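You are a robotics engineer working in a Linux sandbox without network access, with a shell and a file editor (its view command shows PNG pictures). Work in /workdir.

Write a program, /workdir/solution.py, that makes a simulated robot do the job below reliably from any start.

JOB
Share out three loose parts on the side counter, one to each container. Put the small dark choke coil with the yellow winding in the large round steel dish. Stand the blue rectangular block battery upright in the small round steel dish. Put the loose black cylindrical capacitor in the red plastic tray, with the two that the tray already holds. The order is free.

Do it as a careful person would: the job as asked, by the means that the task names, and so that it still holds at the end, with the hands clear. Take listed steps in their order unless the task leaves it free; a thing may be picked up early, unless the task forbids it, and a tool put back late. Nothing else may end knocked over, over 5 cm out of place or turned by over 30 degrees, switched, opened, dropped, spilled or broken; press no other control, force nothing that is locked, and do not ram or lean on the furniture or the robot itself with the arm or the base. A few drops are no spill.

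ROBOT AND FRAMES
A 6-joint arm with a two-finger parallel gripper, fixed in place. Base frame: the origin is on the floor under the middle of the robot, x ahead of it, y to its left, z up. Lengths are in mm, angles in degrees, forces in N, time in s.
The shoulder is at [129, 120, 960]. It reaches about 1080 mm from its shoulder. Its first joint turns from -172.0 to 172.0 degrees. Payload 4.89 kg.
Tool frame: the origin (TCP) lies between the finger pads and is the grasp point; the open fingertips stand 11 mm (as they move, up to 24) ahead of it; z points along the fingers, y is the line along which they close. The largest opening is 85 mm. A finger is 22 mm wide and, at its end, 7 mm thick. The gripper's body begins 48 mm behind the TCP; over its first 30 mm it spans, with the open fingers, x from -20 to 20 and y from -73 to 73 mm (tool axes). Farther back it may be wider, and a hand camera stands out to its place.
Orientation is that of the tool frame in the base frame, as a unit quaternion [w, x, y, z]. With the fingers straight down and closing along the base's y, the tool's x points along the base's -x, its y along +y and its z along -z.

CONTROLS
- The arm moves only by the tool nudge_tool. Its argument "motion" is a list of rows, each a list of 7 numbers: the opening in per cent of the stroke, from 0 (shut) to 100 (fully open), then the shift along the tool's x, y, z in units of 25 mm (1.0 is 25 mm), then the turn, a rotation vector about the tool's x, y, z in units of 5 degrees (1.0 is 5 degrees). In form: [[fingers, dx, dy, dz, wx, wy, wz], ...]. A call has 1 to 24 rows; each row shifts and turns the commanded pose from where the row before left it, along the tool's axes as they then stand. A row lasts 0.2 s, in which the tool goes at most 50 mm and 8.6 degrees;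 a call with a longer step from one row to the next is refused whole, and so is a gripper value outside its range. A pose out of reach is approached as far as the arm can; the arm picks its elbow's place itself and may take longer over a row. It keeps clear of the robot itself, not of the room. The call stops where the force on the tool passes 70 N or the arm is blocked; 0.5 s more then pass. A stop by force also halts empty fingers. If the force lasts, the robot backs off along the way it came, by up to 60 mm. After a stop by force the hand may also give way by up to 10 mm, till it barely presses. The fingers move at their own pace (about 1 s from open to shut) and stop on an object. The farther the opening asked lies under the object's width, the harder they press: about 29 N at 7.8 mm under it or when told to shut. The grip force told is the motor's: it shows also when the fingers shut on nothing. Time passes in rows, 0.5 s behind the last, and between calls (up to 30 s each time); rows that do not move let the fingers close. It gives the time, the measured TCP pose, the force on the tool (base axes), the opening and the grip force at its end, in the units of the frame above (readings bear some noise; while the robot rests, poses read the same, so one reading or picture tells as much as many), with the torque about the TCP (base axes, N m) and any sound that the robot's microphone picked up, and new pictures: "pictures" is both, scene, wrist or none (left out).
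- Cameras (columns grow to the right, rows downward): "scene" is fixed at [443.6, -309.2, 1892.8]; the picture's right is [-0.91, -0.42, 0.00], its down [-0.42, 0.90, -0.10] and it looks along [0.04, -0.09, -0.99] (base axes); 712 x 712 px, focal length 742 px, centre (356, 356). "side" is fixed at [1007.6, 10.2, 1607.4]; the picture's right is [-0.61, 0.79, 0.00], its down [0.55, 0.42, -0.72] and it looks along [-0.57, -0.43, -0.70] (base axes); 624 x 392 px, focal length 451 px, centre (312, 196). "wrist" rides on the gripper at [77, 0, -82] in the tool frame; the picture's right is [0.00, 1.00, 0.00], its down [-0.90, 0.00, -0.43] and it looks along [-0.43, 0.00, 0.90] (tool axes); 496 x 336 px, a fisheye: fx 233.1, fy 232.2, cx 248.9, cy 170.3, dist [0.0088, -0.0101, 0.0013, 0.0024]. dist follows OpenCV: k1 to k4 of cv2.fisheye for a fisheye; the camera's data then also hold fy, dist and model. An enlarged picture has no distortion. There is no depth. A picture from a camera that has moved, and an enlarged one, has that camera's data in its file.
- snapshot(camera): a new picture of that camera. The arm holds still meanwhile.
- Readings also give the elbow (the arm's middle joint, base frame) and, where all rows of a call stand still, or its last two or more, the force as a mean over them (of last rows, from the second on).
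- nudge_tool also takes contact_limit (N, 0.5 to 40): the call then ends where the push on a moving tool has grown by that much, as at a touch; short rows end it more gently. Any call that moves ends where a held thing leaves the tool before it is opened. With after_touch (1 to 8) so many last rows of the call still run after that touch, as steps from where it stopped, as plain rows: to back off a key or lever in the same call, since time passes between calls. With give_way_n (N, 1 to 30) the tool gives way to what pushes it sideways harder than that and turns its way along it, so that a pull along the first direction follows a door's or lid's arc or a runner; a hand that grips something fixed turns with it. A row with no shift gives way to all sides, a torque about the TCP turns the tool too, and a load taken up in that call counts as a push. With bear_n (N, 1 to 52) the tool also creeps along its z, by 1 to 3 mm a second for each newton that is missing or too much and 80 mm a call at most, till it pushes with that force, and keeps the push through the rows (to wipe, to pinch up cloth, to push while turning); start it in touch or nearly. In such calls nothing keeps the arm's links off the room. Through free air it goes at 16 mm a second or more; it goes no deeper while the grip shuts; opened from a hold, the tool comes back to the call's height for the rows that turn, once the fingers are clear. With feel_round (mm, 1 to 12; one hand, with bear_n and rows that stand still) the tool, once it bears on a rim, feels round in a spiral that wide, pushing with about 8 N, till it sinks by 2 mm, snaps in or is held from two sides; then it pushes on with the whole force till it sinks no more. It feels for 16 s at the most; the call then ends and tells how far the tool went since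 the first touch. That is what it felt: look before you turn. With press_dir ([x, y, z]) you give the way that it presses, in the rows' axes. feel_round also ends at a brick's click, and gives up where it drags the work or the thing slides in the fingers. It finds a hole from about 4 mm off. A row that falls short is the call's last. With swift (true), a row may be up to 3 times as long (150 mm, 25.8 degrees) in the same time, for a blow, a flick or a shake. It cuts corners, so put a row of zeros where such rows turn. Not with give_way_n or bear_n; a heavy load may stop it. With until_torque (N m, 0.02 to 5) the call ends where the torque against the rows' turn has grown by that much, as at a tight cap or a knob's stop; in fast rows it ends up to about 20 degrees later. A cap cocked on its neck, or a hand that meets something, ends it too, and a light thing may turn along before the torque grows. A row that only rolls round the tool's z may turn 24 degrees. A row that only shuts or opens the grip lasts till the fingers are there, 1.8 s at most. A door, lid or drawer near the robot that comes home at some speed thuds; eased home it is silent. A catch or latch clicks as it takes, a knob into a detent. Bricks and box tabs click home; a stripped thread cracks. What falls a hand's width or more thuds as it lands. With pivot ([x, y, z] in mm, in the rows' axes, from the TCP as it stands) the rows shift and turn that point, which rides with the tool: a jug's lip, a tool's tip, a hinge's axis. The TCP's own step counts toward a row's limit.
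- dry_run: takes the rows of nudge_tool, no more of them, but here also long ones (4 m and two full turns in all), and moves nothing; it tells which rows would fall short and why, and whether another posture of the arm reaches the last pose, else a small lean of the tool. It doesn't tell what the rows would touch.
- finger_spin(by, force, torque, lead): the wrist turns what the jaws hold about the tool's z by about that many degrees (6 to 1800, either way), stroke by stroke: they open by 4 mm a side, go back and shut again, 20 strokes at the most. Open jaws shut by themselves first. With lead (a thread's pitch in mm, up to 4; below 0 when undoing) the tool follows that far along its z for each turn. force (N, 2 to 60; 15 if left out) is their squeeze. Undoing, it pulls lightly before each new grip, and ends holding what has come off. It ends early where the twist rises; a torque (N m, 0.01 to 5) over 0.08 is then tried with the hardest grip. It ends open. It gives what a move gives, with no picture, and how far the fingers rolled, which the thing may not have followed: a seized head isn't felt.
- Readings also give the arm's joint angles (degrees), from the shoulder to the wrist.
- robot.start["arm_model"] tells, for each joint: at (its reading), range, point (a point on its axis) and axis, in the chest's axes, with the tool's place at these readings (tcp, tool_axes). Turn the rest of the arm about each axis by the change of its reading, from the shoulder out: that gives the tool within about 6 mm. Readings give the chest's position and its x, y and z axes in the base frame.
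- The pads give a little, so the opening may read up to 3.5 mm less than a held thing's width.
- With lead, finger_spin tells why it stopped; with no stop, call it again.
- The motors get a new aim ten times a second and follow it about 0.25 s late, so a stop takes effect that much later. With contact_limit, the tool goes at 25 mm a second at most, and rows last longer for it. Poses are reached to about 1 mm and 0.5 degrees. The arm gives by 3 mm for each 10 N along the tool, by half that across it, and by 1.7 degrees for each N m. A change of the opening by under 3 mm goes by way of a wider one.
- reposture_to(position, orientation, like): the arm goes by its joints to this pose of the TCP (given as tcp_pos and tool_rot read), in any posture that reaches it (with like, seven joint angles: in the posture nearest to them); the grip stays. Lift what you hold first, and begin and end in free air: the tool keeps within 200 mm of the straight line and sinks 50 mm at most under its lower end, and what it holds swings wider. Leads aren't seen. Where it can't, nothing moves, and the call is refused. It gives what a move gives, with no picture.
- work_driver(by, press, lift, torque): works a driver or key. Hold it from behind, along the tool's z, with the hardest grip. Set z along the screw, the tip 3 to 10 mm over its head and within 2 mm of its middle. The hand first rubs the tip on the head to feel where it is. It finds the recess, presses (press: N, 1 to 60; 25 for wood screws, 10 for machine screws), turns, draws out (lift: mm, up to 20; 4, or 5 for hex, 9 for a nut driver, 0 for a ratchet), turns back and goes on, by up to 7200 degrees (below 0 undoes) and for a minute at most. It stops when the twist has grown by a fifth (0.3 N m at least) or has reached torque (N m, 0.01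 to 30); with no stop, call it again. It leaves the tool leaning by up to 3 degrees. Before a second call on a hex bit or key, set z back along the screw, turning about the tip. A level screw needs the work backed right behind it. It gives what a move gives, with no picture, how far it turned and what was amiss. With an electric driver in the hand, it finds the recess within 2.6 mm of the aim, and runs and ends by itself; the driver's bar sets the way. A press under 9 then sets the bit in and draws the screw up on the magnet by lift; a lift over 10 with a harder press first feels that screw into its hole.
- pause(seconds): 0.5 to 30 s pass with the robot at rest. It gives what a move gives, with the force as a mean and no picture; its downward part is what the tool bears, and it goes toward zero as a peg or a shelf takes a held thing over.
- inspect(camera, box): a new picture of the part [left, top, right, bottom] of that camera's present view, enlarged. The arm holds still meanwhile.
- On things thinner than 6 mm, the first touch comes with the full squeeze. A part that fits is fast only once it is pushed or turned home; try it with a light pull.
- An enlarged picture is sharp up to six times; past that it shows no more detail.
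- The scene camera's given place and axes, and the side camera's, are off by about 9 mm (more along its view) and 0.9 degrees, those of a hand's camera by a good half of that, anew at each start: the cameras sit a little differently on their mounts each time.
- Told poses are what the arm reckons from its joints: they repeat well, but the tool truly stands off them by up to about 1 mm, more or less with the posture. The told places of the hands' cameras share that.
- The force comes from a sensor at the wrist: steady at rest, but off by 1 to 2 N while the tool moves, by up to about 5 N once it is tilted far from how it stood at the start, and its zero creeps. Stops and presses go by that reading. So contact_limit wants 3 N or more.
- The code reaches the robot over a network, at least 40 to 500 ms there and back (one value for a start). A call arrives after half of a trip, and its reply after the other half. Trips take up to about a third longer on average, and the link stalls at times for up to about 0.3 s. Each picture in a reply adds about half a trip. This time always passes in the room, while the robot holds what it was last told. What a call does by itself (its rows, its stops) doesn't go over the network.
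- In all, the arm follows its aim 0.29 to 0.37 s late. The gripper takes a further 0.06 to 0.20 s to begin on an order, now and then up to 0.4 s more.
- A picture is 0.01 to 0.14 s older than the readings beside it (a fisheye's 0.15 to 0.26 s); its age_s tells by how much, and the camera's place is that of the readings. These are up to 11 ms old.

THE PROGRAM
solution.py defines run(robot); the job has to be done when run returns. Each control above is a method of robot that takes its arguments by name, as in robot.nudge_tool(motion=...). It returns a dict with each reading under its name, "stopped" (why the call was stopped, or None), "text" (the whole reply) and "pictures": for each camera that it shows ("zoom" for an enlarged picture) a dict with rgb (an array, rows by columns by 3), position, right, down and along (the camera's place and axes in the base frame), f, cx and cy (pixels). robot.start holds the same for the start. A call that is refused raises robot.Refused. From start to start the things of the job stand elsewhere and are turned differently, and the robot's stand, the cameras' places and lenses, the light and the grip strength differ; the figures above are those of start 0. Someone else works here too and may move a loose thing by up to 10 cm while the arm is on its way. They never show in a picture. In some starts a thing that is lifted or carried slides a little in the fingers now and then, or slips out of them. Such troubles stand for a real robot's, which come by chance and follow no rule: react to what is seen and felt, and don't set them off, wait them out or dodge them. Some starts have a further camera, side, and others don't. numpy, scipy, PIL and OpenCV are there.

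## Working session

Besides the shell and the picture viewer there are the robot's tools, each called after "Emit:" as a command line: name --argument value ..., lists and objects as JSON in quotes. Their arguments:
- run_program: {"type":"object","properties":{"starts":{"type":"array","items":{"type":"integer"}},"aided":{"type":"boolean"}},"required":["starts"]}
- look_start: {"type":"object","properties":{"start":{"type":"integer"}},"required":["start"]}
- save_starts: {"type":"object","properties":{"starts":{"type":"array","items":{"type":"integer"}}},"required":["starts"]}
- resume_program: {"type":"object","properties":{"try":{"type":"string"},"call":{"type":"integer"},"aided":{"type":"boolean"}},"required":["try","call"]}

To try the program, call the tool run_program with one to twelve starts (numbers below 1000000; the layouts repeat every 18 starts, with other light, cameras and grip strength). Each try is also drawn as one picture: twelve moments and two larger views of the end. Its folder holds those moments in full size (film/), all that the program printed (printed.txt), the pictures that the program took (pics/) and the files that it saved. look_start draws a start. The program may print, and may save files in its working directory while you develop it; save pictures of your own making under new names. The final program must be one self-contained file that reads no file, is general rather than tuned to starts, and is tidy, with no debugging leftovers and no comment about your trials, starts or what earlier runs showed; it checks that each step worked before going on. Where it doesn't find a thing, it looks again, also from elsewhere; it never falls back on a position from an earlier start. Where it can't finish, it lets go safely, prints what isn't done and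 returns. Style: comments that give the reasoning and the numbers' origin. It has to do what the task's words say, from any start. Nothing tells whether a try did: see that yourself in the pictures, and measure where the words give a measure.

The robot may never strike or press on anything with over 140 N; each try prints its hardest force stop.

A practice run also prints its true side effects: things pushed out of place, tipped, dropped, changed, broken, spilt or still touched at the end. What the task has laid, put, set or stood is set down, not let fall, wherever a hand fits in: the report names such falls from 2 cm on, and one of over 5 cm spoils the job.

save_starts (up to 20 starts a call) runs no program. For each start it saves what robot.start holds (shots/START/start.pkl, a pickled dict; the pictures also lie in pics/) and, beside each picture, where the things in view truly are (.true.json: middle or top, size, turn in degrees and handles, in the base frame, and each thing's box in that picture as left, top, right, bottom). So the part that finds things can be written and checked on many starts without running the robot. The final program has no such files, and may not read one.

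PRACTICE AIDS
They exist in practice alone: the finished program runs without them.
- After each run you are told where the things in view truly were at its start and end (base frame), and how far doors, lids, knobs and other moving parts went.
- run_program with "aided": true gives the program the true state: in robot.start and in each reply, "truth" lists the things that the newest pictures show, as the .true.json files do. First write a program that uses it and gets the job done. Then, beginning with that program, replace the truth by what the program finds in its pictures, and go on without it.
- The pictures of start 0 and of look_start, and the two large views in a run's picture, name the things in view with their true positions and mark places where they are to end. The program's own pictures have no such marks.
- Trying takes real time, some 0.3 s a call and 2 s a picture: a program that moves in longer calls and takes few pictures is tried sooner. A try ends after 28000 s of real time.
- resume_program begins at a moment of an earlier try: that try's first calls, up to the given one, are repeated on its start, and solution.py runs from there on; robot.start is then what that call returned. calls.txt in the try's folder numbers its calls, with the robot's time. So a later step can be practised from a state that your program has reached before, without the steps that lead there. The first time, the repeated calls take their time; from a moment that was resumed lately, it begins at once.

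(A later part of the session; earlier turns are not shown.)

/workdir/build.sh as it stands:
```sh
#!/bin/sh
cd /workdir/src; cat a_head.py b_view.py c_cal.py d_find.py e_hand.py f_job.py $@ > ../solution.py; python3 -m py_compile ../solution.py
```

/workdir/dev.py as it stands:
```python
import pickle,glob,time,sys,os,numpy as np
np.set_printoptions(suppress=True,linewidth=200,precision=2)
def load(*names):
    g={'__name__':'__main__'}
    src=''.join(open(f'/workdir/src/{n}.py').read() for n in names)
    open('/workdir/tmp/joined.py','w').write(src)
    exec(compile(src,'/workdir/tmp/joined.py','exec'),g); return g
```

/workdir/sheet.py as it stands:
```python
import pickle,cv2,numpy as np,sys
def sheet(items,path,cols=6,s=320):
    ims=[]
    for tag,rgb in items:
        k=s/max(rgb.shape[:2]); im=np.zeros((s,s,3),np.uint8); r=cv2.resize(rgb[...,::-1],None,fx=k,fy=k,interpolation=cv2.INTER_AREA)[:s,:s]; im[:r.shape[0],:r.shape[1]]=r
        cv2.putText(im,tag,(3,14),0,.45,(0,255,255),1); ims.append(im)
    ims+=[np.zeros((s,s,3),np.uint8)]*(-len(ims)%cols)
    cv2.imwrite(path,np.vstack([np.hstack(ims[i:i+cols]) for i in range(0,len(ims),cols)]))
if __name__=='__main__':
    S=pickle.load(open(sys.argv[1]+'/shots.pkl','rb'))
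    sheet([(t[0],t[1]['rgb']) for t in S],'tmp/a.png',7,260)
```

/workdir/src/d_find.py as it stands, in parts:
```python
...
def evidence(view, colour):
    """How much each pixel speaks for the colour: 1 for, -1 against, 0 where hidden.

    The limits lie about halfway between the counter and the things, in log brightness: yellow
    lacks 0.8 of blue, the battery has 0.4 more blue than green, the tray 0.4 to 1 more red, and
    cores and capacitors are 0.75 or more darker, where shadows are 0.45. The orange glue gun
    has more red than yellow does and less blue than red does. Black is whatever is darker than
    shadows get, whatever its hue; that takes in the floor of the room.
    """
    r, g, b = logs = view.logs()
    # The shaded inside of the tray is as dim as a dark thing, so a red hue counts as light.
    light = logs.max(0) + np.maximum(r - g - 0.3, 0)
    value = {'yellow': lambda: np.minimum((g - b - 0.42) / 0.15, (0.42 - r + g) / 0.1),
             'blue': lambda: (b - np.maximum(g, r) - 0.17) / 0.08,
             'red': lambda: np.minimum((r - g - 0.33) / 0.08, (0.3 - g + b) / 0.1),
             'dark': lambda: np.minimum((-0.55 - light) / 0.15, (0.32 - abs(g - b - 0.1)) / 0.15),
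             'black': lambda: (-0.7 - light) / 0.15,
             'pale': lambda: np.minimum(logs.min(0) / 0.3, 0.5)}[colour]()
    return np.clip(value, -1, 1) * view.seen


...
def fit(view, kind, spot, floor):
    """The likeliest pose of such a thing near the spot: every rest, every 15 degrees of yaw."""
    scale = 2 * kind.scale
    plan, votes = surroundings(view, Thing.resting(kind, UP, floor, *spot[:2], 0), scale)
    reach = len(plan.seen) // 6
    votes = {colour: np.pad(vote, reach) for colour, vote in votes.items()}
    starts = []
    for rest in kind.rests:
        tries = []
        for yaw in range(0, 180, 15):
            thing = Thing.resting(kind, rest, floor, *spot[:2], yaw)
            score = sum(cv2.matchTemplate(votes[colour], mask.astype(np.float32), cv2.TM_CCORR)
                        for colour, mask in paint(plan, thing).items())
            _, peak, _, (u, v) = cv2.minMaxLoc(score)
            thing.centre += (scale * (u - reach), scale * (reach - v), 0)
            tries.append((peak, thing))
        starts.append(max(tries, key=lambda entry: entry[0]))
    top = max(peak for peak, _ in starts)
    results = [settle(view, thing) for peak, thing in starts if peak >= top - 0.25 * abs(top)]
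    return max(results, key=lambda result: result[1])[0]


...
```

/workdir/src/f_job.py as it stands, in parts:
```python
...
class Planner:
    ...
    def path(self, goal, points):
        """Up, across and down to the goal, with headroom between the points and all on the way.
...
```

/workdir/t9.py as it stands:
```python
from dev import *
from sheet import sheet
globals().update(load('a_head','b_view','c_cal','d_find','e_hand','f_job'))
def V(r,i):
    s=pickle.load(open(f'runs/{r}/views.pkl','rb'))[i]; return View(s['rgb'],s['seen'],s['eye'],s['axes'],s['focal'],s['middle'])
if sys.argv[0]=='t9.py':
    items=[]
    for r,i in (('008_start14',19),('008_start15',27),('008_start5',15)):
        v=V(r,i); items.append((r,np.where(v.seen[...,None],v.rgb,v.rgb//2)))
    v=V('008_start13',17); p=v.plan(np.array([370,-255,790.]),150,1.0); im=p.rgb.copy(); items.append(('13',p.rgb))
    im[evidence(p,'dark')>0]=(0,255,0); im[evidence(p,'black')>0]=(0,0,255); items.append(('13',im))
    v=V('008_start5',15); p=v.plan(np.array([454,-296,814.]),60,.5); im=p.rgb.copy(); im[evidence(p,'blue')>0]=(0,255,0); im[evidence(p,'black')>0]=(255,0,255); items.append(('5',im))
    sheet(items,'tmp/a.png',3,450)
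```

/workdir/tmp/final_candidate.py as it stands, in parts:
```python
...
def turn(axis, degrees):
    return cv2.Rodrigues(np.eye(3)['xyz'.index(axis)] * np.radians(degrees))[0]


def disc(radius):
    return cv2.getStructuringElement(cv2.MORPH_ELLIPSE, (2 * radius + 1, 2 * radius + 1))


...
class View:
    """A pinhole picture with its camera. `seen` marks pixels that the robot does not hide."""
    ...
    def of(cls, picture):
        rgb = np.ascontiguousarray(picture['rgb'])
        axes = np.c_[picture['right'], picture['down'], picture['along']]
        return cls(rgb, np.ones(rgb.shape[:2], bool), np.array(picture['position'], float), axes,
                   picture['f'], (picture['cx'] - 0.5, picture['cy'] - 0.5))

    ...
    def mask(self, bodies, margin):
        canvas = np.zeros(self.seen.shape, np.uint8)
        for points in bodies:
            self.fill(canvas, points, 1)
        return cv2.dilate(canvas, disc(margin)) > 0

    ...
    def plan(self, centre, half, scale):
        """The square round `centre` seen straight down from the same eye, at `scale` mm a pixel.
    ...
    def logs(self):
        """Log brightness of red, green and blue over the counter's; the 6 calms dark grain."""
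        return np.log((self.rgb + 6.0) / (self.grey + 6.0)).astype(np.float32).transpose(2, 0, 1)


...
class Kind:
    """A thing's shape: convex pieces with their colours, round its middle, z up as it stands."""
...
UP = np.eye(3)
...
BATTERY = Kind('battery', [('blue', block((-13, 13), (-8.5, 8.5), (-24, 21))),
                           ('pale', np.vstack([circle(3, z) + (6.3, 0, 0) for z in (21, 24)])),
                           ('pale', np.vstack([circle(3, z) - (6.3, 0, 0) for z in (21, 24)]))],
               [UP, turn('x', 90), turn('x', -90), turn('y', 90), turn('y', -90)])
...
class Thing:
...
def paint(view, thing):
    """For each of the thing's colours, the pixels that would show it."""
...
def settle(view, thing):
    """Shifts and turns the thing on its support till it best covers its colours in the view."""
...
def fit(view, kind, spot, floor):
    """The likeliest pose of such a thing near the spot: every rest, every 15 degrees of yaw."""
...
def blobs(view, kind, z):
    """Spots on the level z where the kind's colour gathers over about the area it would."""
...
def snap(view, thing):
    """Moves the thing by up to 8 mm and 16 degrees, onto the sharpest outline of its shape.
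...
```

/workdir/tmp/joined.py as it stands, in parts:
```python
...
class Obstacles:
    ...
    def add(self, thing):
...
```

Emit:
run_program --starts '[200,201,202,203,204,205,206,207,208]'

```text
start 200: the program ran to its end; ended at 210 s after 101 calls; force stops 0; side effects: none; picture: runs/015_start200/film.png
truly, at the start (base frame, mm): old choke middle [859.0, -310.0, 806.0], turned 69.0 degrees; sorting dish middle [792.0, -503.0, 811.0], turned -49.0 degrees; block battery middle [656.0, -466.0, 814.0], turned 62.0 degrees; screw dish top [583.0, -580.0, 794.0], turned -174.0 degrees; new capacitor middle [635.0, -89.0, 805.0], turned 33.0 degrees; scrap tray middle [483.0, -169.0, 852.0], turned -159.0 degrees; burst capacitor middle [481.0, -213.0, 803.0], turned 111.0 degrees; burst capacitor middle [512.0, -190.0, 803.0], turned 111.0 degrees
truly, at the end (base frame, mm): old choke middle [792.0, -506.0, 820.0], turned 75.0 degrees; sorting dish middle [792.0, -503.0, 811.0], turned -49.0 degrees; block battery middle [582.0, -582.0, 818.0], turned 60.0 degrees; screw dish top [583.0, -580.0, 794.0], turned -174.0 degrees; new capacitor middle [454.0, -164.0, 809.0], turned -20.0 degrees; scrap tray middle [483.0, -169.0, 852.0], turned -159.0 degrees
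truly, parts that move: top counter drawer slides from 0 (shut) to 290 (open) mm: 0 at the start, 0 to 0 on the way, 0 at the end; glue gun trigger turns from 0 (shut) to 12 (open) degrees: -0 at the start, -0 to -0 on the way, -0 at the end; middle counter drawer slides from 0 (shut) to 290 (open) mm: 0 at the start, 0 to 0 on the way, 0 at the end; lead drawer slides from 0 (shut) to 290 (open) mm: 250 at the start, 250 to 250 on the way, 250 at the end
Done: each part was seen in its container.

start 201: the program ran to its end; ended at 275 s after 126 calls; force stops 0; side effects: none; picture: runs/015_start201/film.png
truly, at the start (base frame, mm): old choke middle [836.0, -409.0, 806.0], turned 149.0 degrees; sorting dish middle [725.0, -595.0, 811.0], turned -43.0 degrees; block battery middle [774.0, -294.0, 814.0], turned -122.0 degrees; screw dish top [608.0, -458.0, 794.0], turned -71.0 degrees; new capacitor middle [639.0, -174.0, 805.0], turned 116.0 degrees; scrap tray middle [331.0, -392.0, 852.0], turned -105.0 degrees; burst capacitor middle [365.0, -419.0, 803.0], turned 165.0 degrees; burst capacitor middle [365.0, -380.0, 803.0], turned 165.0 degrees
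truly, at the end (base frame, mm): old choke middle [726.0, -593.0, 820.0], turned 150.0 degrees; sorting dish middle [725.0, -595.0, 811.0], turned -43.0 degrees; block battery middle [609.0, -457.0, 818.0], turned -120.0 degrees; screw dish top [608.0, -458.0, 794.0], turned -71.0 degrees; new capacitor middle [311.0, -412.0, 809.0], turned -141.0 degrees; scrap tray middle [331.0, -392.0, 852.0], turned -105.0 degrees
truly, parts that move: top counter drawer slides from 0 (shut) to 290 (open) mm: 0 at the start, 0 to 0 on the way, 0 at the end; lead drawer slides from 0 (shut) to 290 (open) mm: 250 at the start, 250 to 250 on the way, 250 at the end; middle counter drawer slides from 0 (shut) to 290 (open) mm: 0 at the start, 0 to 0 on the way, 0 at the end
capacitor: it slipped out of the fingers
Done: each part was seen in its container.

start 202: the program ran to its end; ended at 202 s after 100 calls; force stops 0; side effects: none; picture: runs/015_start202/film.png
truly, at the start (base frame, mm): old choke middle [579.0, -478.0, 806.0], turned 160.0 degrees; sorting dish middle [722.0, -539.0, 811.0], turned -117.0 degrees; block battery middle [477.0, -136.0, 814.0], turned 177.0 degrees; screw dish top [549.0, -281.0, 794.0], turned -154.0 degrees; new capacitor middle [727.0, -253.0, 805.0], turned 94.0 degrees; scrap tray middle [368.0, -349.0, 852.0], turned 36.0 degrees
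truly, at the end (base frame, mm): old choke middle [723.0, -540.0, 820.0], turned 165.0 degrees; sorting dish middle [722.0, -539.0, 811.0], turned -117.0 degrees; block battery middle [549.0, -280.0, 818.0], turned 180.0 degrees; screw dish top [549.0, -281.0, 794.0], turned -154.0 degrees; new capacitor middle [363.0, -381.0, 809.0], turned 130.0 degrees; scrap tray middle [368.0, -349.0, 852.0], turned 36.0 degrees
truly, parts that move: top counter drawer slides from 0 (shut) to 290 (open) mm: 0 at the start, 0 to 0 on the way, 0 at the end; middle counter drawer slides from 0 (shut) to 290 (open) mm: 0 at the start, 0 to 0 on the way, 0 at the end; lead drawer slides from 0 (shut) to 290 (open) mm: 250 at the start, 250 to 250 on the way, 250 at the end; glue gun trigger turns from 0 (shut) to 12 (open) degrees: -0 at the start, -0 to -0 on the way, -0 at the end
Done: each part was seen in its container.

start 203: the program ran to its end; ended at 335 s after 148 calls; force stops 0; side effects: none; picture: runs/015_start203/film.png
truly, at the start (base frame, mm): old choke middle [555.0, -285.0, 806.0], turned -12.0 degrees; sorting dish middle [648.0, -588.0, 811.0], turned -135.0 degrees; block battery middle [455.0, -295.0, 814.0], turned -127.0 degrees; screw dish top [543.0, -491.0, 794.0], turned 129.0 degrees; new capacitor middle [611.0, -260.0, 805.0], turned 71.0 degrees; scrap tray middle [279.0, -309.0, 852.0], turned -50.0 degrees; burst capacitor middle [289.0, -274.0, 803.0], turned -140.0 degrees; burst capacitor middle [322.0, -297.0, 803.0], turned -140.0 degrees
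truly, at the end (base frame, mm): old choke middle [649.0, -588.0, 820.0], turned -15.0 degrees; sorting dish middle [648.0, -588.0, 811.0], turned -135.0 degrees; block battery middle [544.0, -491.0, 818.0], turned -120.0 degrees; screw dish top [543.0, -491.0, 794.0], turned 129.0 degrees; new capacitor middle [245.0, -306.0, 809.0], turned -40.0 degrees; scrap tray middle [279.0, -309.0, 852.0], turned -50.0 degrees
truly, parts that move: lead drawer slides from 0 (shut) to 290 (open) mm: 250 at the start, 250 to 250 on the way, 250 at the end
Done: each part was seen in its container.

start 204: the program ran to its end; ended at 227 s after 112 calls; force stops 0; side effects: none; picture: runs/015_start204/film.png
truly, at the start (base frame, mm): old choke middle [598.0, -380.0, 806.0], turned 54.0 degrees; sorting dish middle [596.0, -552.0, 811.0], turned 50.0 degrees; block battery middle [759.0, -271.0, 814.0], turned 92.0 degrees; screw dish top [498.0, -430.0, 794.0], turned -175.0 degrees; new capacitor middle [622.0, -245.0, 805.0], turned 172.0 degrees; scrap tray middle [455.0, -146.0, 852.0], turned -113.0 degrees; burst capacitor middle [485.0, -178.0, 803.0], turned 157.0 degrees; burst capacitor middle [491.0, -139.0, 803.0], turned 157.0 degrees; screw dish middle [498.0, -430.0, 800.0], turned -175.0 degrees; old choke middle [693.0, -325.0, 804.0], turned -135.0 degrees
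truly, at the end (base frame, mm): old choke middle [595.0, -551.0, 820.0], turned 45.0 degrees; sorting dish middle [596.0, -552.0, 811.0], turned 50.0 degrees; block battery middle [497.0, -429.0, 818.0], turned 90.0 degrees; screw dish top [498.0, -430.0, 794.0], turned -175.0 degrees; new capacitor middle [441.0, -114.0, 809.0], turned -150.0 degrees; scrap tray middle [455.0, -146.0, 852.0], turned -113.0 degrees; burst capacitor middle [491.0, -139.0, 803.0], turned 157.0 degrees; burst capacitor middle [485.0, -178.0, 803.0], turned 157.0 degrees
truly, parts that move: top counter drawer slides from 0 (shut) to 290 (open) mm: 0 at the start, 0 to 0 on the way, 0 at the end; lead drawer slides from 0 (shut) to 290 (open) mm: 250 at the start, 250 to 250 on the way, 250 at the end; middle counter drawer slides from 0 (shut) to 290 (open) mm: 0 at the start, 0 to 0 on the way, 0 at the end; glue gun trigger turns from 0 (shut) to 12 (open) degrees: -0 at the start, -0 to -0 on the way, -0 at the end
choke: it slipped out of the fingers
Done: each part was seen in its container.

start 205: the program ran to its end; ended at 239 s after 100 calls; force stops 0; side effects: none; picture: runs/015_start205/film.png
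truly, at the start (base frame, mm): old choke middle [812.0, -385.0, 806.0], turned -136.0 degrees; sorting dish middle [700.0, -544.0, 811.0], turned -135.0 degrees; block battery middle [757.0, -402.0, 814.0], turned -85.0 degrees; screw dish top [536.0, -484.0, 794.0], turned 14.0 degrees; new capacitor middle [629.0, -290.0, 805.0], turned 33.0 degrees; scrap tray middle [445.0, -216.0, 852.0], turned 8.0 degrees
truly, at the end (base frame, mm): old choke middle [700.0, -545.0, 820.0], turned -135.0 degrees; sorting dish middle [700.0, -544.0, 811.0], turned -135.0 degrees; block battery middle [535.0, -484.0, 818.0], turned -90.0 degrees; screw dish top [536.0, -484.0, 794.0], turned 14.0 degrees; new capacitor middle [425.0, -244.0, 809.0], turned -34.0 degrees; scrap tray middle [445.0, -216.0, 852.0], turned 8.0 degrees; burst capacitor middle [457.0, -173.0, 803.0], turned -82.0 degrees
truly, parts that move: glue gun trigger turns from 0 (shut) to 12 (open) degrees: -0 at the start, -0 to -0 on the way, -0 at the end; lead drawer slides from 0 (shut) to 290 (open) mm: 250 at the start, 250 to 250 on the way, 250 at the end
Done: each part was seen in its container.

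start 206: the program ran to its end; ended at 203 s after 99 calls; force stops 0; side effects: none; picture: runs/015_start206/film.png
truly, at the start (base frame, mm): old choke middle [745.0, -267.0, 806.0], turned 63.0 degrees; sorting dish middle [706.0, -564.0, 811.0], turned -57.0 degrees; block battery middle [637.0, -187.0, 814.0], turned -158.0 degrees; screw dish top [585.0, -441.0, 794.0], turned -1.0 degrees; new capacitor middle [594.0, -205.0, 805.0], turned -55.0 degrees; scrap tray middle [397.0, -315.0, 852.0], turned -116.0 degrees
truly, at the end (base frame, mm): old choke middle [706.0, -565.0, 820.0], turned 60.0 degrees; sorting dish middle [706.0, -564.0, 811.0], turned -57.0 degrees; block battery middle [584.0, -439.0, 818.0], turned -165.0 degrees; screw dish top [585.0, -441.0, 794.0], turned -1.0 degrees; new capacitor middle [374.0, -330.0, 809.0], turned -7.0 degrees; scrap tray middle [397.0, -315.0, 852.0], turned -116.0 degrees
truly, parts that move: middle counter drawer slides from 0 (shut) to 290 (open) mm: 0 at the start, 0 to 0 on the way, 0 at the end; glue gun trigger turns from 0 (shut) to 12 (open) degrees: -0 at the start, -0 to -0 on the way, -0 at the end; lead drawer slides from 0 (shut) to 290 (open) mm: 250 at the start, 250 to 250 on the way, 250 at the end
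Done: each part was seen in its container.

start 207: the program ran to its end; ended at 217 s after 97 calls; force stops 0; side effects: none; picture: runs/015_start207/film.png
truly, at the start (base frame, mm): old choke middle [763.0, -296.0, 806.0], turned -31.0 degrees; sorting dish middle [694.0, -482.0, 811.0], turned -52.0 degrees; block battery middle [596.0, -286.0, 814.0], turned 73.0 degrees; screw dish top [504.0, -462.0, 794.0], turned 51.0 degrees; new capacitor middle [656.0, -229.0, 805.0], turned -124.0 degrees; scrap tray middle [306.0, -320.0, 852.0], turned -83.0 degrees; burst capacitor middle [348.0, -333.0, 803.0], turned -173.0 degrees; burst capacitor middle [333.0, -297.0, 803.0], turned -173.0 degrees; screw dish middle [504.0, -462.0, 800.0], turned 51.0 degrees
truly, at the end (base frame, mm): old choke middle [693.0, -482.0, 820.0], turned -30.0 degrees; sorting dish middle [694.0, -482.0, 811.0], turned -52.0 degrees; block battery middle [502.0, -462.0, 818.0], turned 75.0 degrees; screw dish top [504.0, -462.0, 794.0], turned 51.0 degrees; new capacitor middle [295.0, -346.0, 809.0], turned -133.0 degrees; scrap tray middle [306.0, -320.0, 852.0], turned -83.0 degrees
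truly, parts that move: lead drawer slides from 0 (shut) to 290 (open) mm: 250 at the start, 250 to 250 on the way, 250 at the end; glue gun trigger turns from 0 (shut) to 12 (open) degrees: -0 at the start, -0 to -0 on the way, -0 at the end
Done: each part was seen in its container.

start 208: the program ran to its end; ended at 262 s after 139 calls; force stops 0; side effects: none; picture: runs/015_start208/film.png
truly, at the start (base frame, mm): old choke middle [712.0, -497.0, 806.0], turned -97.0 degrees; sorting dish middle [629.0, -615.0, 811.0], turned -135.0 degrees; block battery middle [697.0, -405.0, 814.0], turned 44.0 degrees; screw dish top [500.0, -508.0, 794.0], turned 17.0 degrees; new capacitor middle [612.0, -233.0, 805.0], turned 5.0 degrees; scrap tray middle [303.0, -365.0, 852.0], turned 19.0 degrees
truly, at the end (base frame, mm): old choke middle [627.0, -617.0, 820.0], turned -90.0 degrees; sorting dish middle [629.0, -615.0, 811.0], turned -135.0 degrees; block battery middle [497.0, -508.0, 818.0], turned 45.0 degrees; screw dish top [500.0, -508.0, 794.0], turned 17.0 degrees; new capacitor middle [286.0, -395.0, 804.0], turned -71.0 degrees; scrap tray middle [303.0, -365.0, 852.0], turned 19.0 degrees
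truly, parts that move: lead drawer slides from 0 (shut) to 290 (open) mm: 250 at the start, 250 to 250 on the way, 250 at the end; glue gun trigger turns from 0 (shut) to 12 (open) degrees: -0 at the start, -0 to -0 on the way, -0 at the end
capacitor: it is no longer where it was
capacitor: it slipped out of the fingers
choke: it slipped out of the fingers
Done: each part was seen in its container.
```

```bash
cd /workdir && md5sum solution.py && cut -c1-150 runs/015_start203/calls.txt | sed -n 20,150p | awk '{$1=$1};1' | cut -c1-70 | paste - - | head -70; ls runs/015_start203/pics | grep png | tr '\n' ' '
```

```text
49dc5cb5e503e83da447f63522967b71  solution.py
20 41.5 s inspect	21 42.1 s inspect
22 42.8 s inspect	23 43.4 s inspect
24 56.1 s nudge_tool	25 56.5 s inspect
26 60.6 s nudge_tool	27 61.0 s inspect
28 64.2 s nudge_tool	29 67.4 s nudge_tool
30 69.4 s nudge_tool	31 71.4 s nudge_tool
32 71.8 s inspect	33 75.5 s nudge_tool
34 77.3 s nudge_tool	35 79.7 s nudge_tool
36 82.5 s nudge_tool	37 85.9 s nudge_tool
38 88.5 s nudge_tool	39 88.9 s inspect
40 90.7 s nudge_tool	41 93.4 s nudge_tool
42 95.0 s nudge_tool	43 96.5 s nudge_tool
44 99.2 s nudge_tool	45 101.4 s nudge_tool
46 103.4 s nudge_tool	47 103.8 s inspect
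48 107.7 s nudge_tool	49 108.0 s inspect
50 115.7 s nudge_tool	51 117.9 s nudge_tool
52 119.8 s nudge_tool	53 120.2 s inspect
54 123.7 s nudge_tool	55 125.6 s nudge_tool
56 128.0 s nudge_tool	57 131.2 s nudge_tool
58 135.8 s nudge_tool	59 136.2 s inspect
60 142.3 s nudge_tool	61 143.7 s nudge_tool
62 149.2 s nudge_tool	63 150.7 s nudge_tool
64 152.2 s nudge_tool	65 154.8 s nudge_tool
66 156.6 s nudge_tool	67 158.9 s nudge_tool
68 161.1 s nudge_tool	69 161.5 s inspect
70 164.0 s nudge_tool	71 167.2 s nudge_tool
72 169.0 s nudge_tool	73 169.3 s inspect
74 172.2 s nudge_tool	75 174.8 s nudge_tool
76 176.8 s nudge_tool	77 177.2 s inspect
78 180.7 s nudge_tool	79 182.5 s nudge_tool
80 184.8 s nudge_tool	81 187.2 s nudge_tool
82 191.4 s nudge_tool	83 193.2 s nudge_tool
84 193.7 s inspect	85 196.1 s nudge_tool
86 201.8 s nudge_tool	87 203.4 s nudge_tool
88 205.0 s nudge_tool	89 207.6 s nudge_tool
90 209.4 s nudge_tool	91 211.5 s nudge_tool
92 214.7 s nudge_tool	93 215.1 s inspect
94 218.7 s nudge_tool	95 219.1 s inspect
96 222.9 s nudge_tool	97 223.3 s inspect
98 226.7 s nudge_tool	99 227.1 s inspect
100 230.0 s nudge_tool	101 232.5 s nudge_tool
102 234.5 s nudge_tool	103 234.8 s inspect
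104 237.9 s nudge_tool	105 239.9 s nudge_tool
106 242.3 s nudge_tool	107 244.3 s nudge_tool
108 246.9 s nudge_tool	109 248.7 s nudge_tool
110 250.4 s nudge_tool	111 256.3 s nudge_tool
112 257.8 s nudge_tool	113 259.6 s nudge_tool
114 262.2 s nudge_tool	115 264.0 s nudge_tool
116 265.9 s nudge_tool	117 268.1 s nudge_tool
118 268.6 s inspect	119 271.0 s nudge_tool
120 271.4 s inspect	121 273.5 s nudge_tool
122 275.7 s nudge_tool	123 277.7 s nudge_tool
124 278.1 s inspect	125 281.6 s nudge_tool
126 283.4 s nudge_tool	127 285.8 s nudge_tool
128 287.8 s nudge_tool	129 290.4 s nudge_tool
130 292.2 s nudge_tool	131 292.6 s inspect
132 294.5 s nudge_tool	133 300.4 s nudge_tool
134 301.9 s nudge_tool	135 303.5 s nudge_tool
136 306.1 s nudge_tool	137 308.4 s nudge_tool
138 310.4 s nudge_tool	139 310.8 s inspect
140 313.9 s nudge_tool	141 317.3 s nudge_tool
142 319.1 s nudge_tool	143 319.5 s inspect
144 322.1 s nudge_tool	145 326.5 s nudge_tool
146 328.3 s nudge_tool	147 328.8 s inspect
148 335.1 s nudge_tool	
000_scene.png 000_side.png 000_wrist.png 003_scene.png 005_zoom.png 008_zoom.png 011_zoom.png 013_zoom.png 016_zoom.png 019_scene.png 020_zoom.png 021_zoom.png 022_zoom.png 023_zoom.png 024_zoom.png 025_zoom.png 026_zoom.png 028_zoom.png 029_zoom.png 032_zoom.png 034_zoom.png 041_zoom.png 051_zoom.png 061_zoom.png 064_zoom.png 069_zoom.png 077_zoom.png 090_zoom.png 095_zoom.png 099_zoom.png 108_zoom.png 119_zoom.png 121_zoom.png 123_zoom.png 126_zoom.png 130_zoom.png 147_zoom.png 150_zoom.png 154_zoom.png 162_zoom.png 171_zoom.png 176_zoom.png 180_zoom.png 
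```

View /workdir/runs/015_start203/film.png

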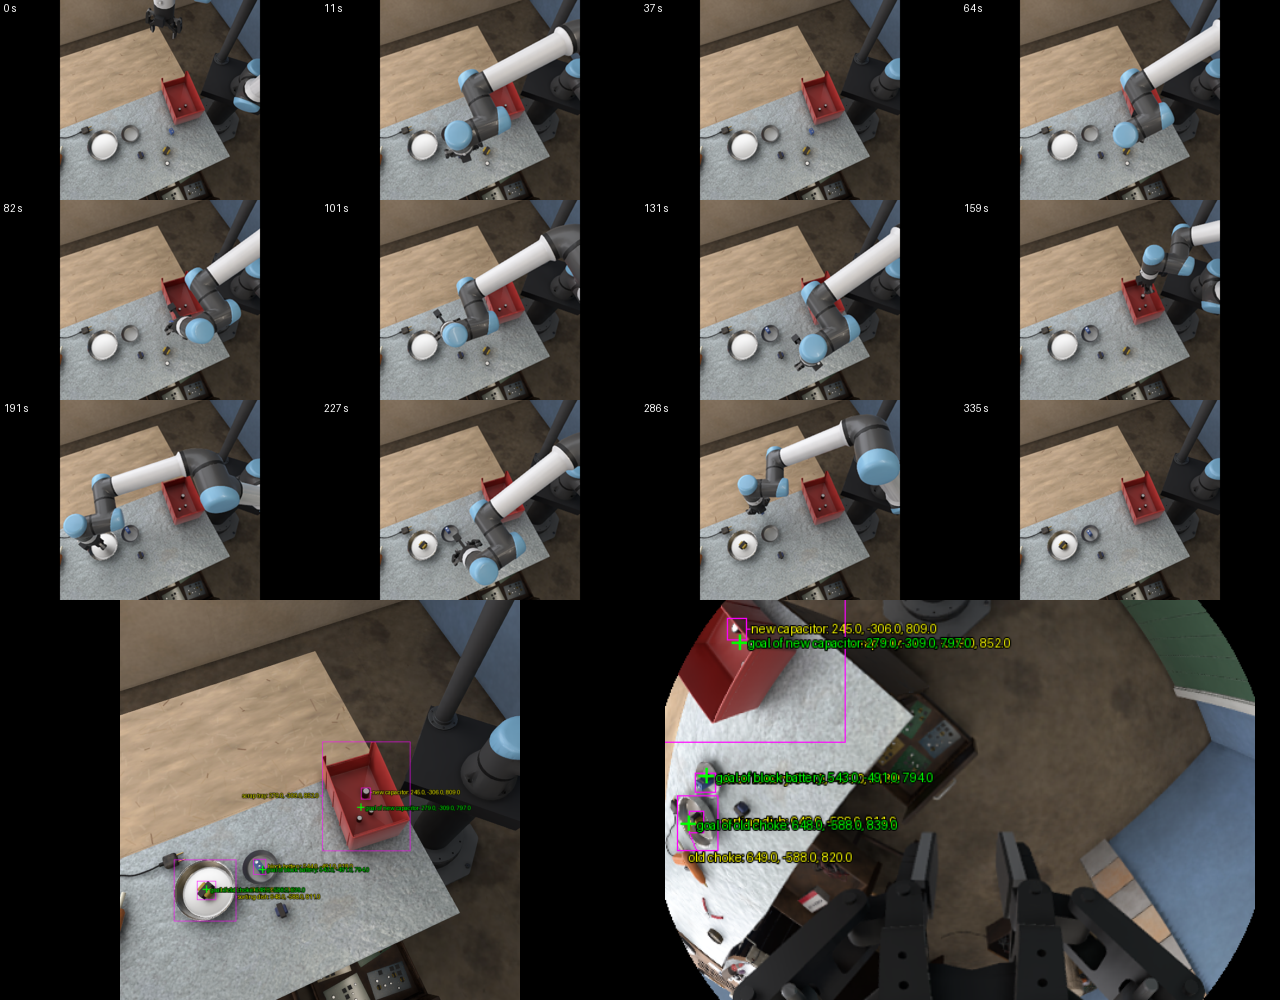

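```bash
cd /workdir && python3 - <<'E'
from sheet import sheet
import cv2
it=[(n,cv2.imread(f'runs/015_start203/pics/{n}_zoom.png')[...,::-1].copy()) for n in ('041','051','061','119','121','123','126','130','147','171')]
sheet(it,'tmp/a.png',5,380)
E
```

```text
(no output)
```

View /workdir/tmp/a.png

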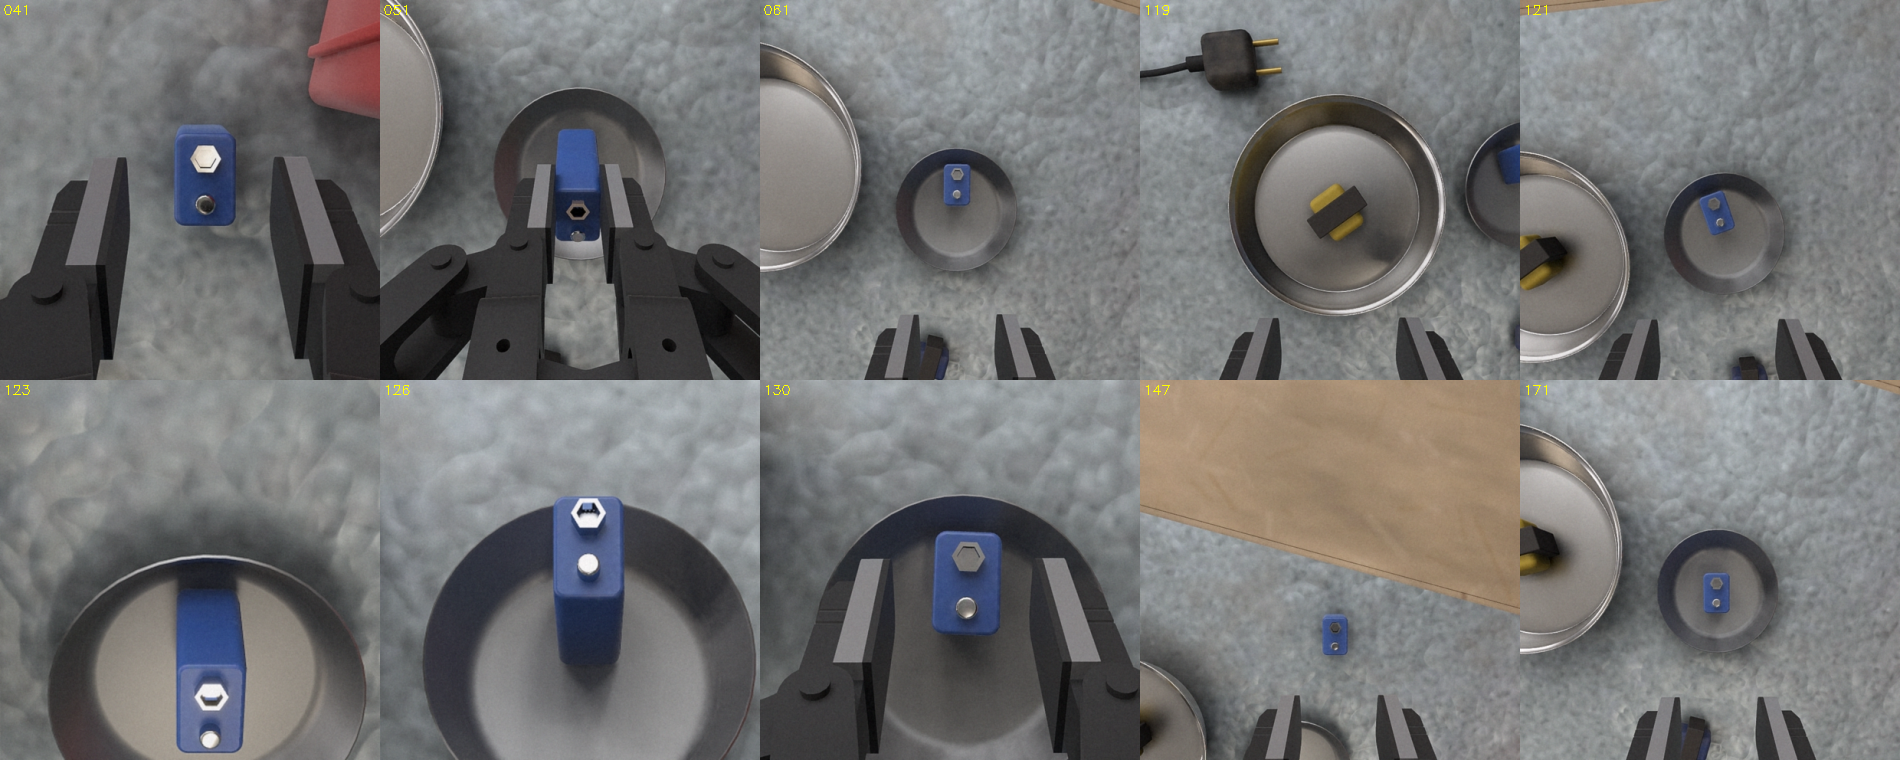

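```bash
cd /workdir && cat > t16.py <<'E'
from t9 import *
import re,json
def table(v,kind,spot,floor):
    out=[]
    for rest in ([UP],[turn('x',90),turn('x',-90)],[turn('y',90),turn('y',-90)]) if kind is BATTERY else ([r] for r in kind.rests):
        k=Kind(kind.name,kind.pieces,rest); t=fit(v,k,spot,floor); t,c=settle(v,t); u=snap(v,t)
        out.append((c,t.match,u.match))
    return np.array(out)
def png(r,n):
    j=json.load(open(f'runs/{r}/pics/{n}_zoom.json')); j['rgb']=cv2.imread(f'runs/{r}/pics/{n}_zoom.png')[...,::-1]; return View.of(j)
if __name__=='__main__':
  for n in ('061','121','171'):
    v=png('015_start203',n)
    for s in blobs(v,BATTERY,818):
        if np.linalg.norm(s[:2]-(543,-491))<40: print(n,s.round(),*table(v,BATTERY,s,794).round(2))
  rows=[]
  for f in sorted(glob.glob('runs/01[1-4]*/log.txt')):
    r=f.split('/')[1]; L=open(f).read().split('\n')
    for i,l in enumerate(L):
        m=re.match(r'EXAMINE battery@(\[[^\]]*\]) yaw \S+ z(\[[^\]]*\])',l)
        if m:
            c=np.array(eval(m[1])); up=eval(m[2])[2]>.9
            n=int(re.search(r'cand (\d+)',next(x for x in L[i::-1] if x.startswith('  cand') and 'battery' in x))[1])
            T=table(V(r,n),BATTERY,c,c[2]-(24 if up else 13)); rows.append((r,n,up,T))
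  pickle.dump(rows,open('tmp/rests.pkl','wb'))
  for r,n,up,T in rows:
    if not up or T[1:,0].max()>0.6*T[0,0]: print(r,n,up,*T.round(2))
  A=np.array([T for r,n,up,T in rows if up]); print(len(A),'standing: own edge',np.percentile(A[:,0,2],[0,10,50]),'lying edge',np.percentile(A[:,1:,2].max(1),[50,90,100]))
E
timeout 570 python3 t16.py
```

```text
061 [ 536. -512.  818.] [1647.5     0.71    0.5 ] [859.11   0.54   0.23] [1482.17    0.63    0.3 ]
121 [ 536. -512.  818.] [1395.74    0.73    0.43] [530.36   0.53   0.22] [1363.52    0.63    0.29]
171 [ 546. -519.  818.] [1423.79    0.89    0.37] [-991.89    0.38    0.13] [63.33  0.46  0.31]
171 [ 544. -489.  818.] [1433.03    0.88    0.36] [-1050.45     0.38     0.16] [187.73   0.51   0.31]
011_start4 17 False [1674.7     0.54    0.25] [4998.2     0.95    0.35] [3377.11    0.71    0.29]
011_start9 17 False [1479.26    0.66    0.32] [2037.54    0.7     0.31] [3286.64    0.96    0.37]
012_start10 18 False [1396.24    0.67    0.42] [2096.02    0.67    0.31] [3435.01    0.91    0.48]
012_start10 22 False [1388.44    0.71    0.28] [1950.14    0.69    0.22] [3306.15    0.96    0.35]
012_start15 18 False [1343.06    0.64    0.45] [1989.32    0.66    0.34] [3334.36    0.92    0.56]
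012_start15 22 False [1410.26    0.71    0.34] [1981.82    0.69    0.3 ] [3261.23    0.97    0.32]
012_start4 18 False [1465.69    0.67    0.41] [2259.91    0.7     0.46] [3387.24    0.92    0.69]
012_start4 22 False [1586.08    0.67    0.35] [2171.5     0.69    0.31] [3390.23    0.94    0.4 ]
013_start104 18 False [1360.47    0.69    0.35] [2011.25    0.69    0.3 ] [3311.35    0.96    0.45]
014_start113 18 True [1639.77    0.9     0.47] [183.66   0.49   0.19] [1057.86    0.56    0.31]
77 standing: own edge [0.35 0.4  0.47] lying edge [0.33 0.39 0.44]
```

```bash
cd /workdir && cat > t17.py <<'E'
from t16 import *
R={'scene':[],'wrist':[]}; W=[]
for f in sorted(glob.glob('runs/0[01][0-9]*/log.txt')):
    r=f.split('/')[1]
    if r<'008' or not os.path.exists(f'runs/{r}/views.pkl'): continue
    S=pickle.load(open(f'runs/{r}/views.pkl','rb')); L=open(f).read()
    for n,c,yaw,z in re.findall(r'(?:cand|settle) (\d+) (?:battery \S+ )?battery@(\[[^\]]*\]) yaw (\S+) z(\[[^\]]*\])',L):
        if eval(z)[2]<.9: continue
        n=int(n); t=Thing(BATTERY,np.array(eval(c)),turn('z',float(yaw)))
        for k in ([n] if S[n]['cam']=='wrist' else range(n-8,n+1)):
            s=S[k]
            if s['cam']!=S[n]['cam']: continue
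            v=View(s['rgb'],s['seen'],s['eye'],s['axes'],s['focal'],s['middle']); p=v.plan(t.centre,60,.5)
            m=cv2.erode(paint(p,t)['blue'].astype(np.uint8),disc(2))>0
            if not p.seen[m].all(): continue
            rr,g,b=p.logs(); d=b-np.maximum(g,rr)
            R[s['cam']].append((*np.percentile(d[m],[25,50]),r,k))
            if t.centre[2]>816 and s['cam']=='wrist':
                o=~p.mask([t.corners],6)&p.seen; W.append([(d[o]>x).sum()/4 for x in (.17,.22,.25,.3)])
for k,a in R.items():
    A=np.array([x[:2] for x in a]); print(k,len(A),'q25',np.percentile(A[:,0],[0,5,20,50]),'median',np.percentile(A[:,1],[0,5,20,50]),sorted(a,key=lambda x:x[1])[0][2:])
print('wall mm2 over .17 .22 .25 .3:\n',np.percentile(W,[50,90,100],axis=0))
v=png('015_start203','121'); t=fit(v,Kind('b',BATTERY.pieces,[UP]),np.array([536,-512,818.]),794); p=v.plan(t.centre,60,.5); rr,g,b=p.logs(); d=b-np.maximum(g,rr); o=~p.mask([t.corners],6)&p.seen; print([(d[o]>x).sum()/4 for x in (.17,.22,.25,.3)])
E
timeout 570 python3 t17.py
```

```text
scene 132 q25 [0.21 0.23 0.23 0.31] median [0.25 0.26 0.27 0.39] ('013_start104', 12)
wrist 158 q25 [0.14 0.3  0.39 0.43] median [0.32 0.37 0.43 0.45] ('011_start4', 16)
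wall mm2 over .17 .22 .25 .3:
 [[473.88  76.     1.88   0.  ]
 [631.33 235.4   62.4    0.25]
 [976.   566.5  307.75 100.75]]
[np.float64(209.5), np.float64(104.0), np.float64(67.75), np.float64(23.25)]
```

```bash
cd /workdir && cp -r src tmp/src_015 && python3 - <<'E'
def edit(p,*pairs):
    s=open(p).read()
    for a,b in pairs:
        assert s.count(a)==1,(p,a,s.count(a))
        s=s.replace(a,b)
    open(p,'w').write(s)
edit('src/d_find.py',
("""    value = {'yellow'""","""    # Steel mirrors the battery at under half its blueness, which itself differs between cameras.
    blue = b - np.maximum(g, r)
    value = {'yellow'"""),
("(b - np.maximum(g, r) - 0.17) / 0.08","(blue - max(0.17, 0.55 * np.percentile(blue, 99))) / 0.08"),
("""    return max(results, key=lambda result: result[1])[0]
""","""    # The best rest explains the most pixels and leaves the least of itself bare.
    return max(results, key=lambda result: result[1] * result[0].match)[0]
"""))
E
timeout 570 python3 t16.py
```

```text
061 [ 536. -512.  818.] [1433.2     0.69    0.49] [-312.7     0.44    0.23] [798.06   0.56   0.3 ]
121 [ 536. -512.  818.] [1143.63    0.69    0.41] [-824.72    0.39    0.22] [499.06   0.53   0.28]
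171 [ 546. -519.  818.] [-136.43    0.45    0.38] [-1510.91     0.36     0.24] [-183.35    0.48    0.31]
171 [ 544. -489.  818.] [1178.32    0.84    0.38] [-1452.89     0.36     0.27] [-63.82   0.48   0.32]
011_start4 17 False [1672.39    0.6     0.26] [4592.02    0.97    0.35] [3159.39    0.72    0.29]
011_start9 17 False [1324.96    0.64    0.33] [1582.47    0.67    0.3 ] [2989.41    0.96    0.38]
012_start10 18 False [1207.15    0.63    0.42] [1711.79    0.65    0.3 ] [3209.24    0.92    0.48]
012_start10 22 False [1221.79    0.66    0.29] [1616.73    0.67    0.23] [3025.11    0.94    0.33]
012_start15 18 False [1211.54    0.66    0.45] [1716.18    0.65    0.34] [3172.32    0.92    0.57]
012_start15 22 False [1270.71    0.67    0.33] [1684.59    0.67    0.29] [3057.53    0.95    0.33]
012_start4 18 False [1302.99    0.64    0.43] [1860.29    0.67    0.44] [3257.92    0.95    0.69]
012_start4 22 False [1408.01    0.67    0.32] [1828.08    0.67    0.31] [3225.92    0.96    0.41]
013_start104 18 False [1205.9     0.62    0.36] [1686.07    0.67    0.29] [3147.91    0.97    0.48]
77 standing: own edge [0.37 0.4  0.47] lying edge [0.32 0.39 0.45]
```

```bash
cd /workdir && timeout 570 python3 t5.py | grep -E 'battery|choke|tray'
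```

```text
('battery', 'cal') 12 err [1.34 5.93] match [0.48 0.72 0.74] false [0.29 0.48]
('battery', 'ove') 13 err [1.28 2.46] match [0.72 0.77 0.82] false [0.   0.44]
('choke', 'cal') 13 err [1.33 2.95] match [0.8  0.83 0.84] false [0.   0.45]
('choke', 'ove') 15 err [1.02 1.82] match [0.91 0.92 0.93] false [0.   0.58]
('tray', 'cal') 7 err [5.31 7.81] match [0. 0. 0.] false [0.   0.94]
('tray', 'ove') 1 err [0. 0.] match [0. 0. 0.] false [0. 0.]
('tray', 'sce') 13 err [3.06 6.87] match [0.78 0.95 0.96] false [0.   0.04]
```

```bash
cd /workdir && grep -n 'percentile(blue' src/d_find.py && cat > t18.py <<'E'
import re,json
from dev import *
src=''.join(open(f'src/{n}.py').read() for n in ('a_head','b_view','c_cal','d_find','e_hand','f_job')).replace('0.55 * np.percentile(blue','FAC * np.percentile(blue')
open('tmp/joined.py','w').write(src); exec(compile(src,'tmp/joined.py','exec'),globals())
def png(r,n):
    j=json.load(open(f'runs/{r}/pics/{n}_zoom.json')); j['rgb']=cv2.imread(f'runs/{r}/pics/{n}_zoom.png')[...,::-1]; return View.of(j)
R={}
for f in sorted(glob.glob('runs/01[34]*/log.txt')):
    r=f.split('/')[1]; S=pickle.load(open(f'runs/{r}/views.pkl','rb')); L=open(f).read(); done=set()
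    for w,n,c,yaw,z in re.findall(r'(cand|settle) (\d+) (?:battery \S+ )?battery@(\[[^\]]*\]) yaw (\S+) z(\[[^\]]*\])',L):
        if eval(z)[2]<.9 or n in done: continue
        done.add(n); n=int(n); t=Thing(BATTERY,np.array(eval(c)),turn('z',float(yaw))); row=[]
        for FAC in (0,.4,.47,.55):
            row.append(max(settle(View(s['rgb'],s['seen'],s['eye'],s['axes'],s['focal'],s['middle']),t)[0].match for s in ([S[n]] if S[n]['cam']=='wrist' else [x for x in S[n-8:n+1] if x['cam']=='scene'])))
        R.setdefault((S[n]['cam'],w,t.centre[2]>816),[]).append(row)
for k,a in R.items(): print(k,len(a),'min',np.min(a,0),'median',np.median(a,0))
for FAC in (0,.4,.47,.55):
    v=png('015_start203','121'); o=[]
    for rest in ([UP],[turn('y',90),turn('y',-90)]):
        t,c=settle(v,fit(v,Kind('b',BATTERY.pieces,rest),np.array([536,-512,818.]),794)); o+=[round(c*t.match),round(t.match,2)]
    print(FAC,o)
E
timeout 570 python3 t18.py
```

```text
95:             'blue': lambda: (blue - max(0.17, 0.55 * np.percentile(blue, 99))) / 0.08,
('scene', 'cand', np.False_) 18 min [0.72 0.7  0.65 0.61] median [0.86 0.86 0.84 0.82]
('wrist', 'cand', np.False_) 22 min [0.78 0.77 0.75 0.71] median [0.85 0.86 0.86 0.85]
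('wrist', 'settle', np.False_) 19 min [0.78 0.76 0.74 0.72] median [0.86 0.86 0.85 0.83]
('wrist', 'cand', np.True_) 35 min [0.85 0.86 0.87 0.86] median [0.89 0.9  0.9  0.9 ]
0 [1018, np.float64(0.73), 911, np.float64(0.63)]
0.4 [982, np.float64(0.72), 754, np.float64(0.61)]
0.47 [906, np.float64(0.71), 496, np.float64(0.57)]
0.55 [816, np.float64(0.69), 245, np.float64(0.52)]
```

```bash
cd /workdir && sed -i 's/0.55 \* np.percentile(blue/0.45 * np.percentile(blue/; s/# Steel mirrors the battery at under half its blueness, which itself differs between cameras./# A dish'"'"'s wall has a bluish sheen, but under half as strong as the bluest patch, the battery./' src/d_find.py && ./build.sh && sed -n '/^def evidence/,/^def paint/p' solution.py && md5sum solution.py && cp solution.py tmp/final_candidate.py
```

```text
def evidence(view, colour):
    """How much each pixel speaks for the colour: 1 for, -1 against, 0 where hidden.

    The limits lie about halfway between the counter and the things, in log brightness: yellow
    lacks 0.8 of blue, the battery has 0.4 more blue than green, the tray 0.4 to 1 more red, and
    cores and capacitors are 0.75 or more darker, where shadows are 0.45. The orange glue gun
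    has more red than yellow does and less blue than red does. Black is whatever is darker than
    shadows get, whatever its hue; that takes in the floor of the room.
    """
    r, g, b = logs = view.logs()
    # The shaded inside of the tray is as dim as a dark thing, so a red hue counts as light.
    light = logs.max(0) + np.maximum(r - g - 0.3, 0)
    # A dish's wall has a bluish sheen, but under half as strong as the bluest patch, the battery.
    blue = b - np.maximum(g, r)
    value = {'yellow': lambda: np.minimum((g - b - 0.42) / 0.15, (0.42 - r + g) / 0.1),
             'blue': lambda: (blue - max(0.17, 0.45 * np.percentile(blue, 99))) / 0.08,
             'red': lambda: np.minimum((r - g - 0.33) / 0.08, (0.3 - g + b) / 0.1),
             'dark': lambda: np.minimum((-0.55 - light) / 0.15, (0.32 - abs(g - b - 0.1)) / 0.15),
             'black': lambda: (-0.7 - light) / 0.15,
             'pale': lambda: np.minimum(logs.min(0) / 0.3, 0.5)}[colour]()
    return np.clip(value, -1, 1) * view.seen


def paint(view, thing):
634ad5172c0082ecb5855a948cc6e4e0  solution.py
```

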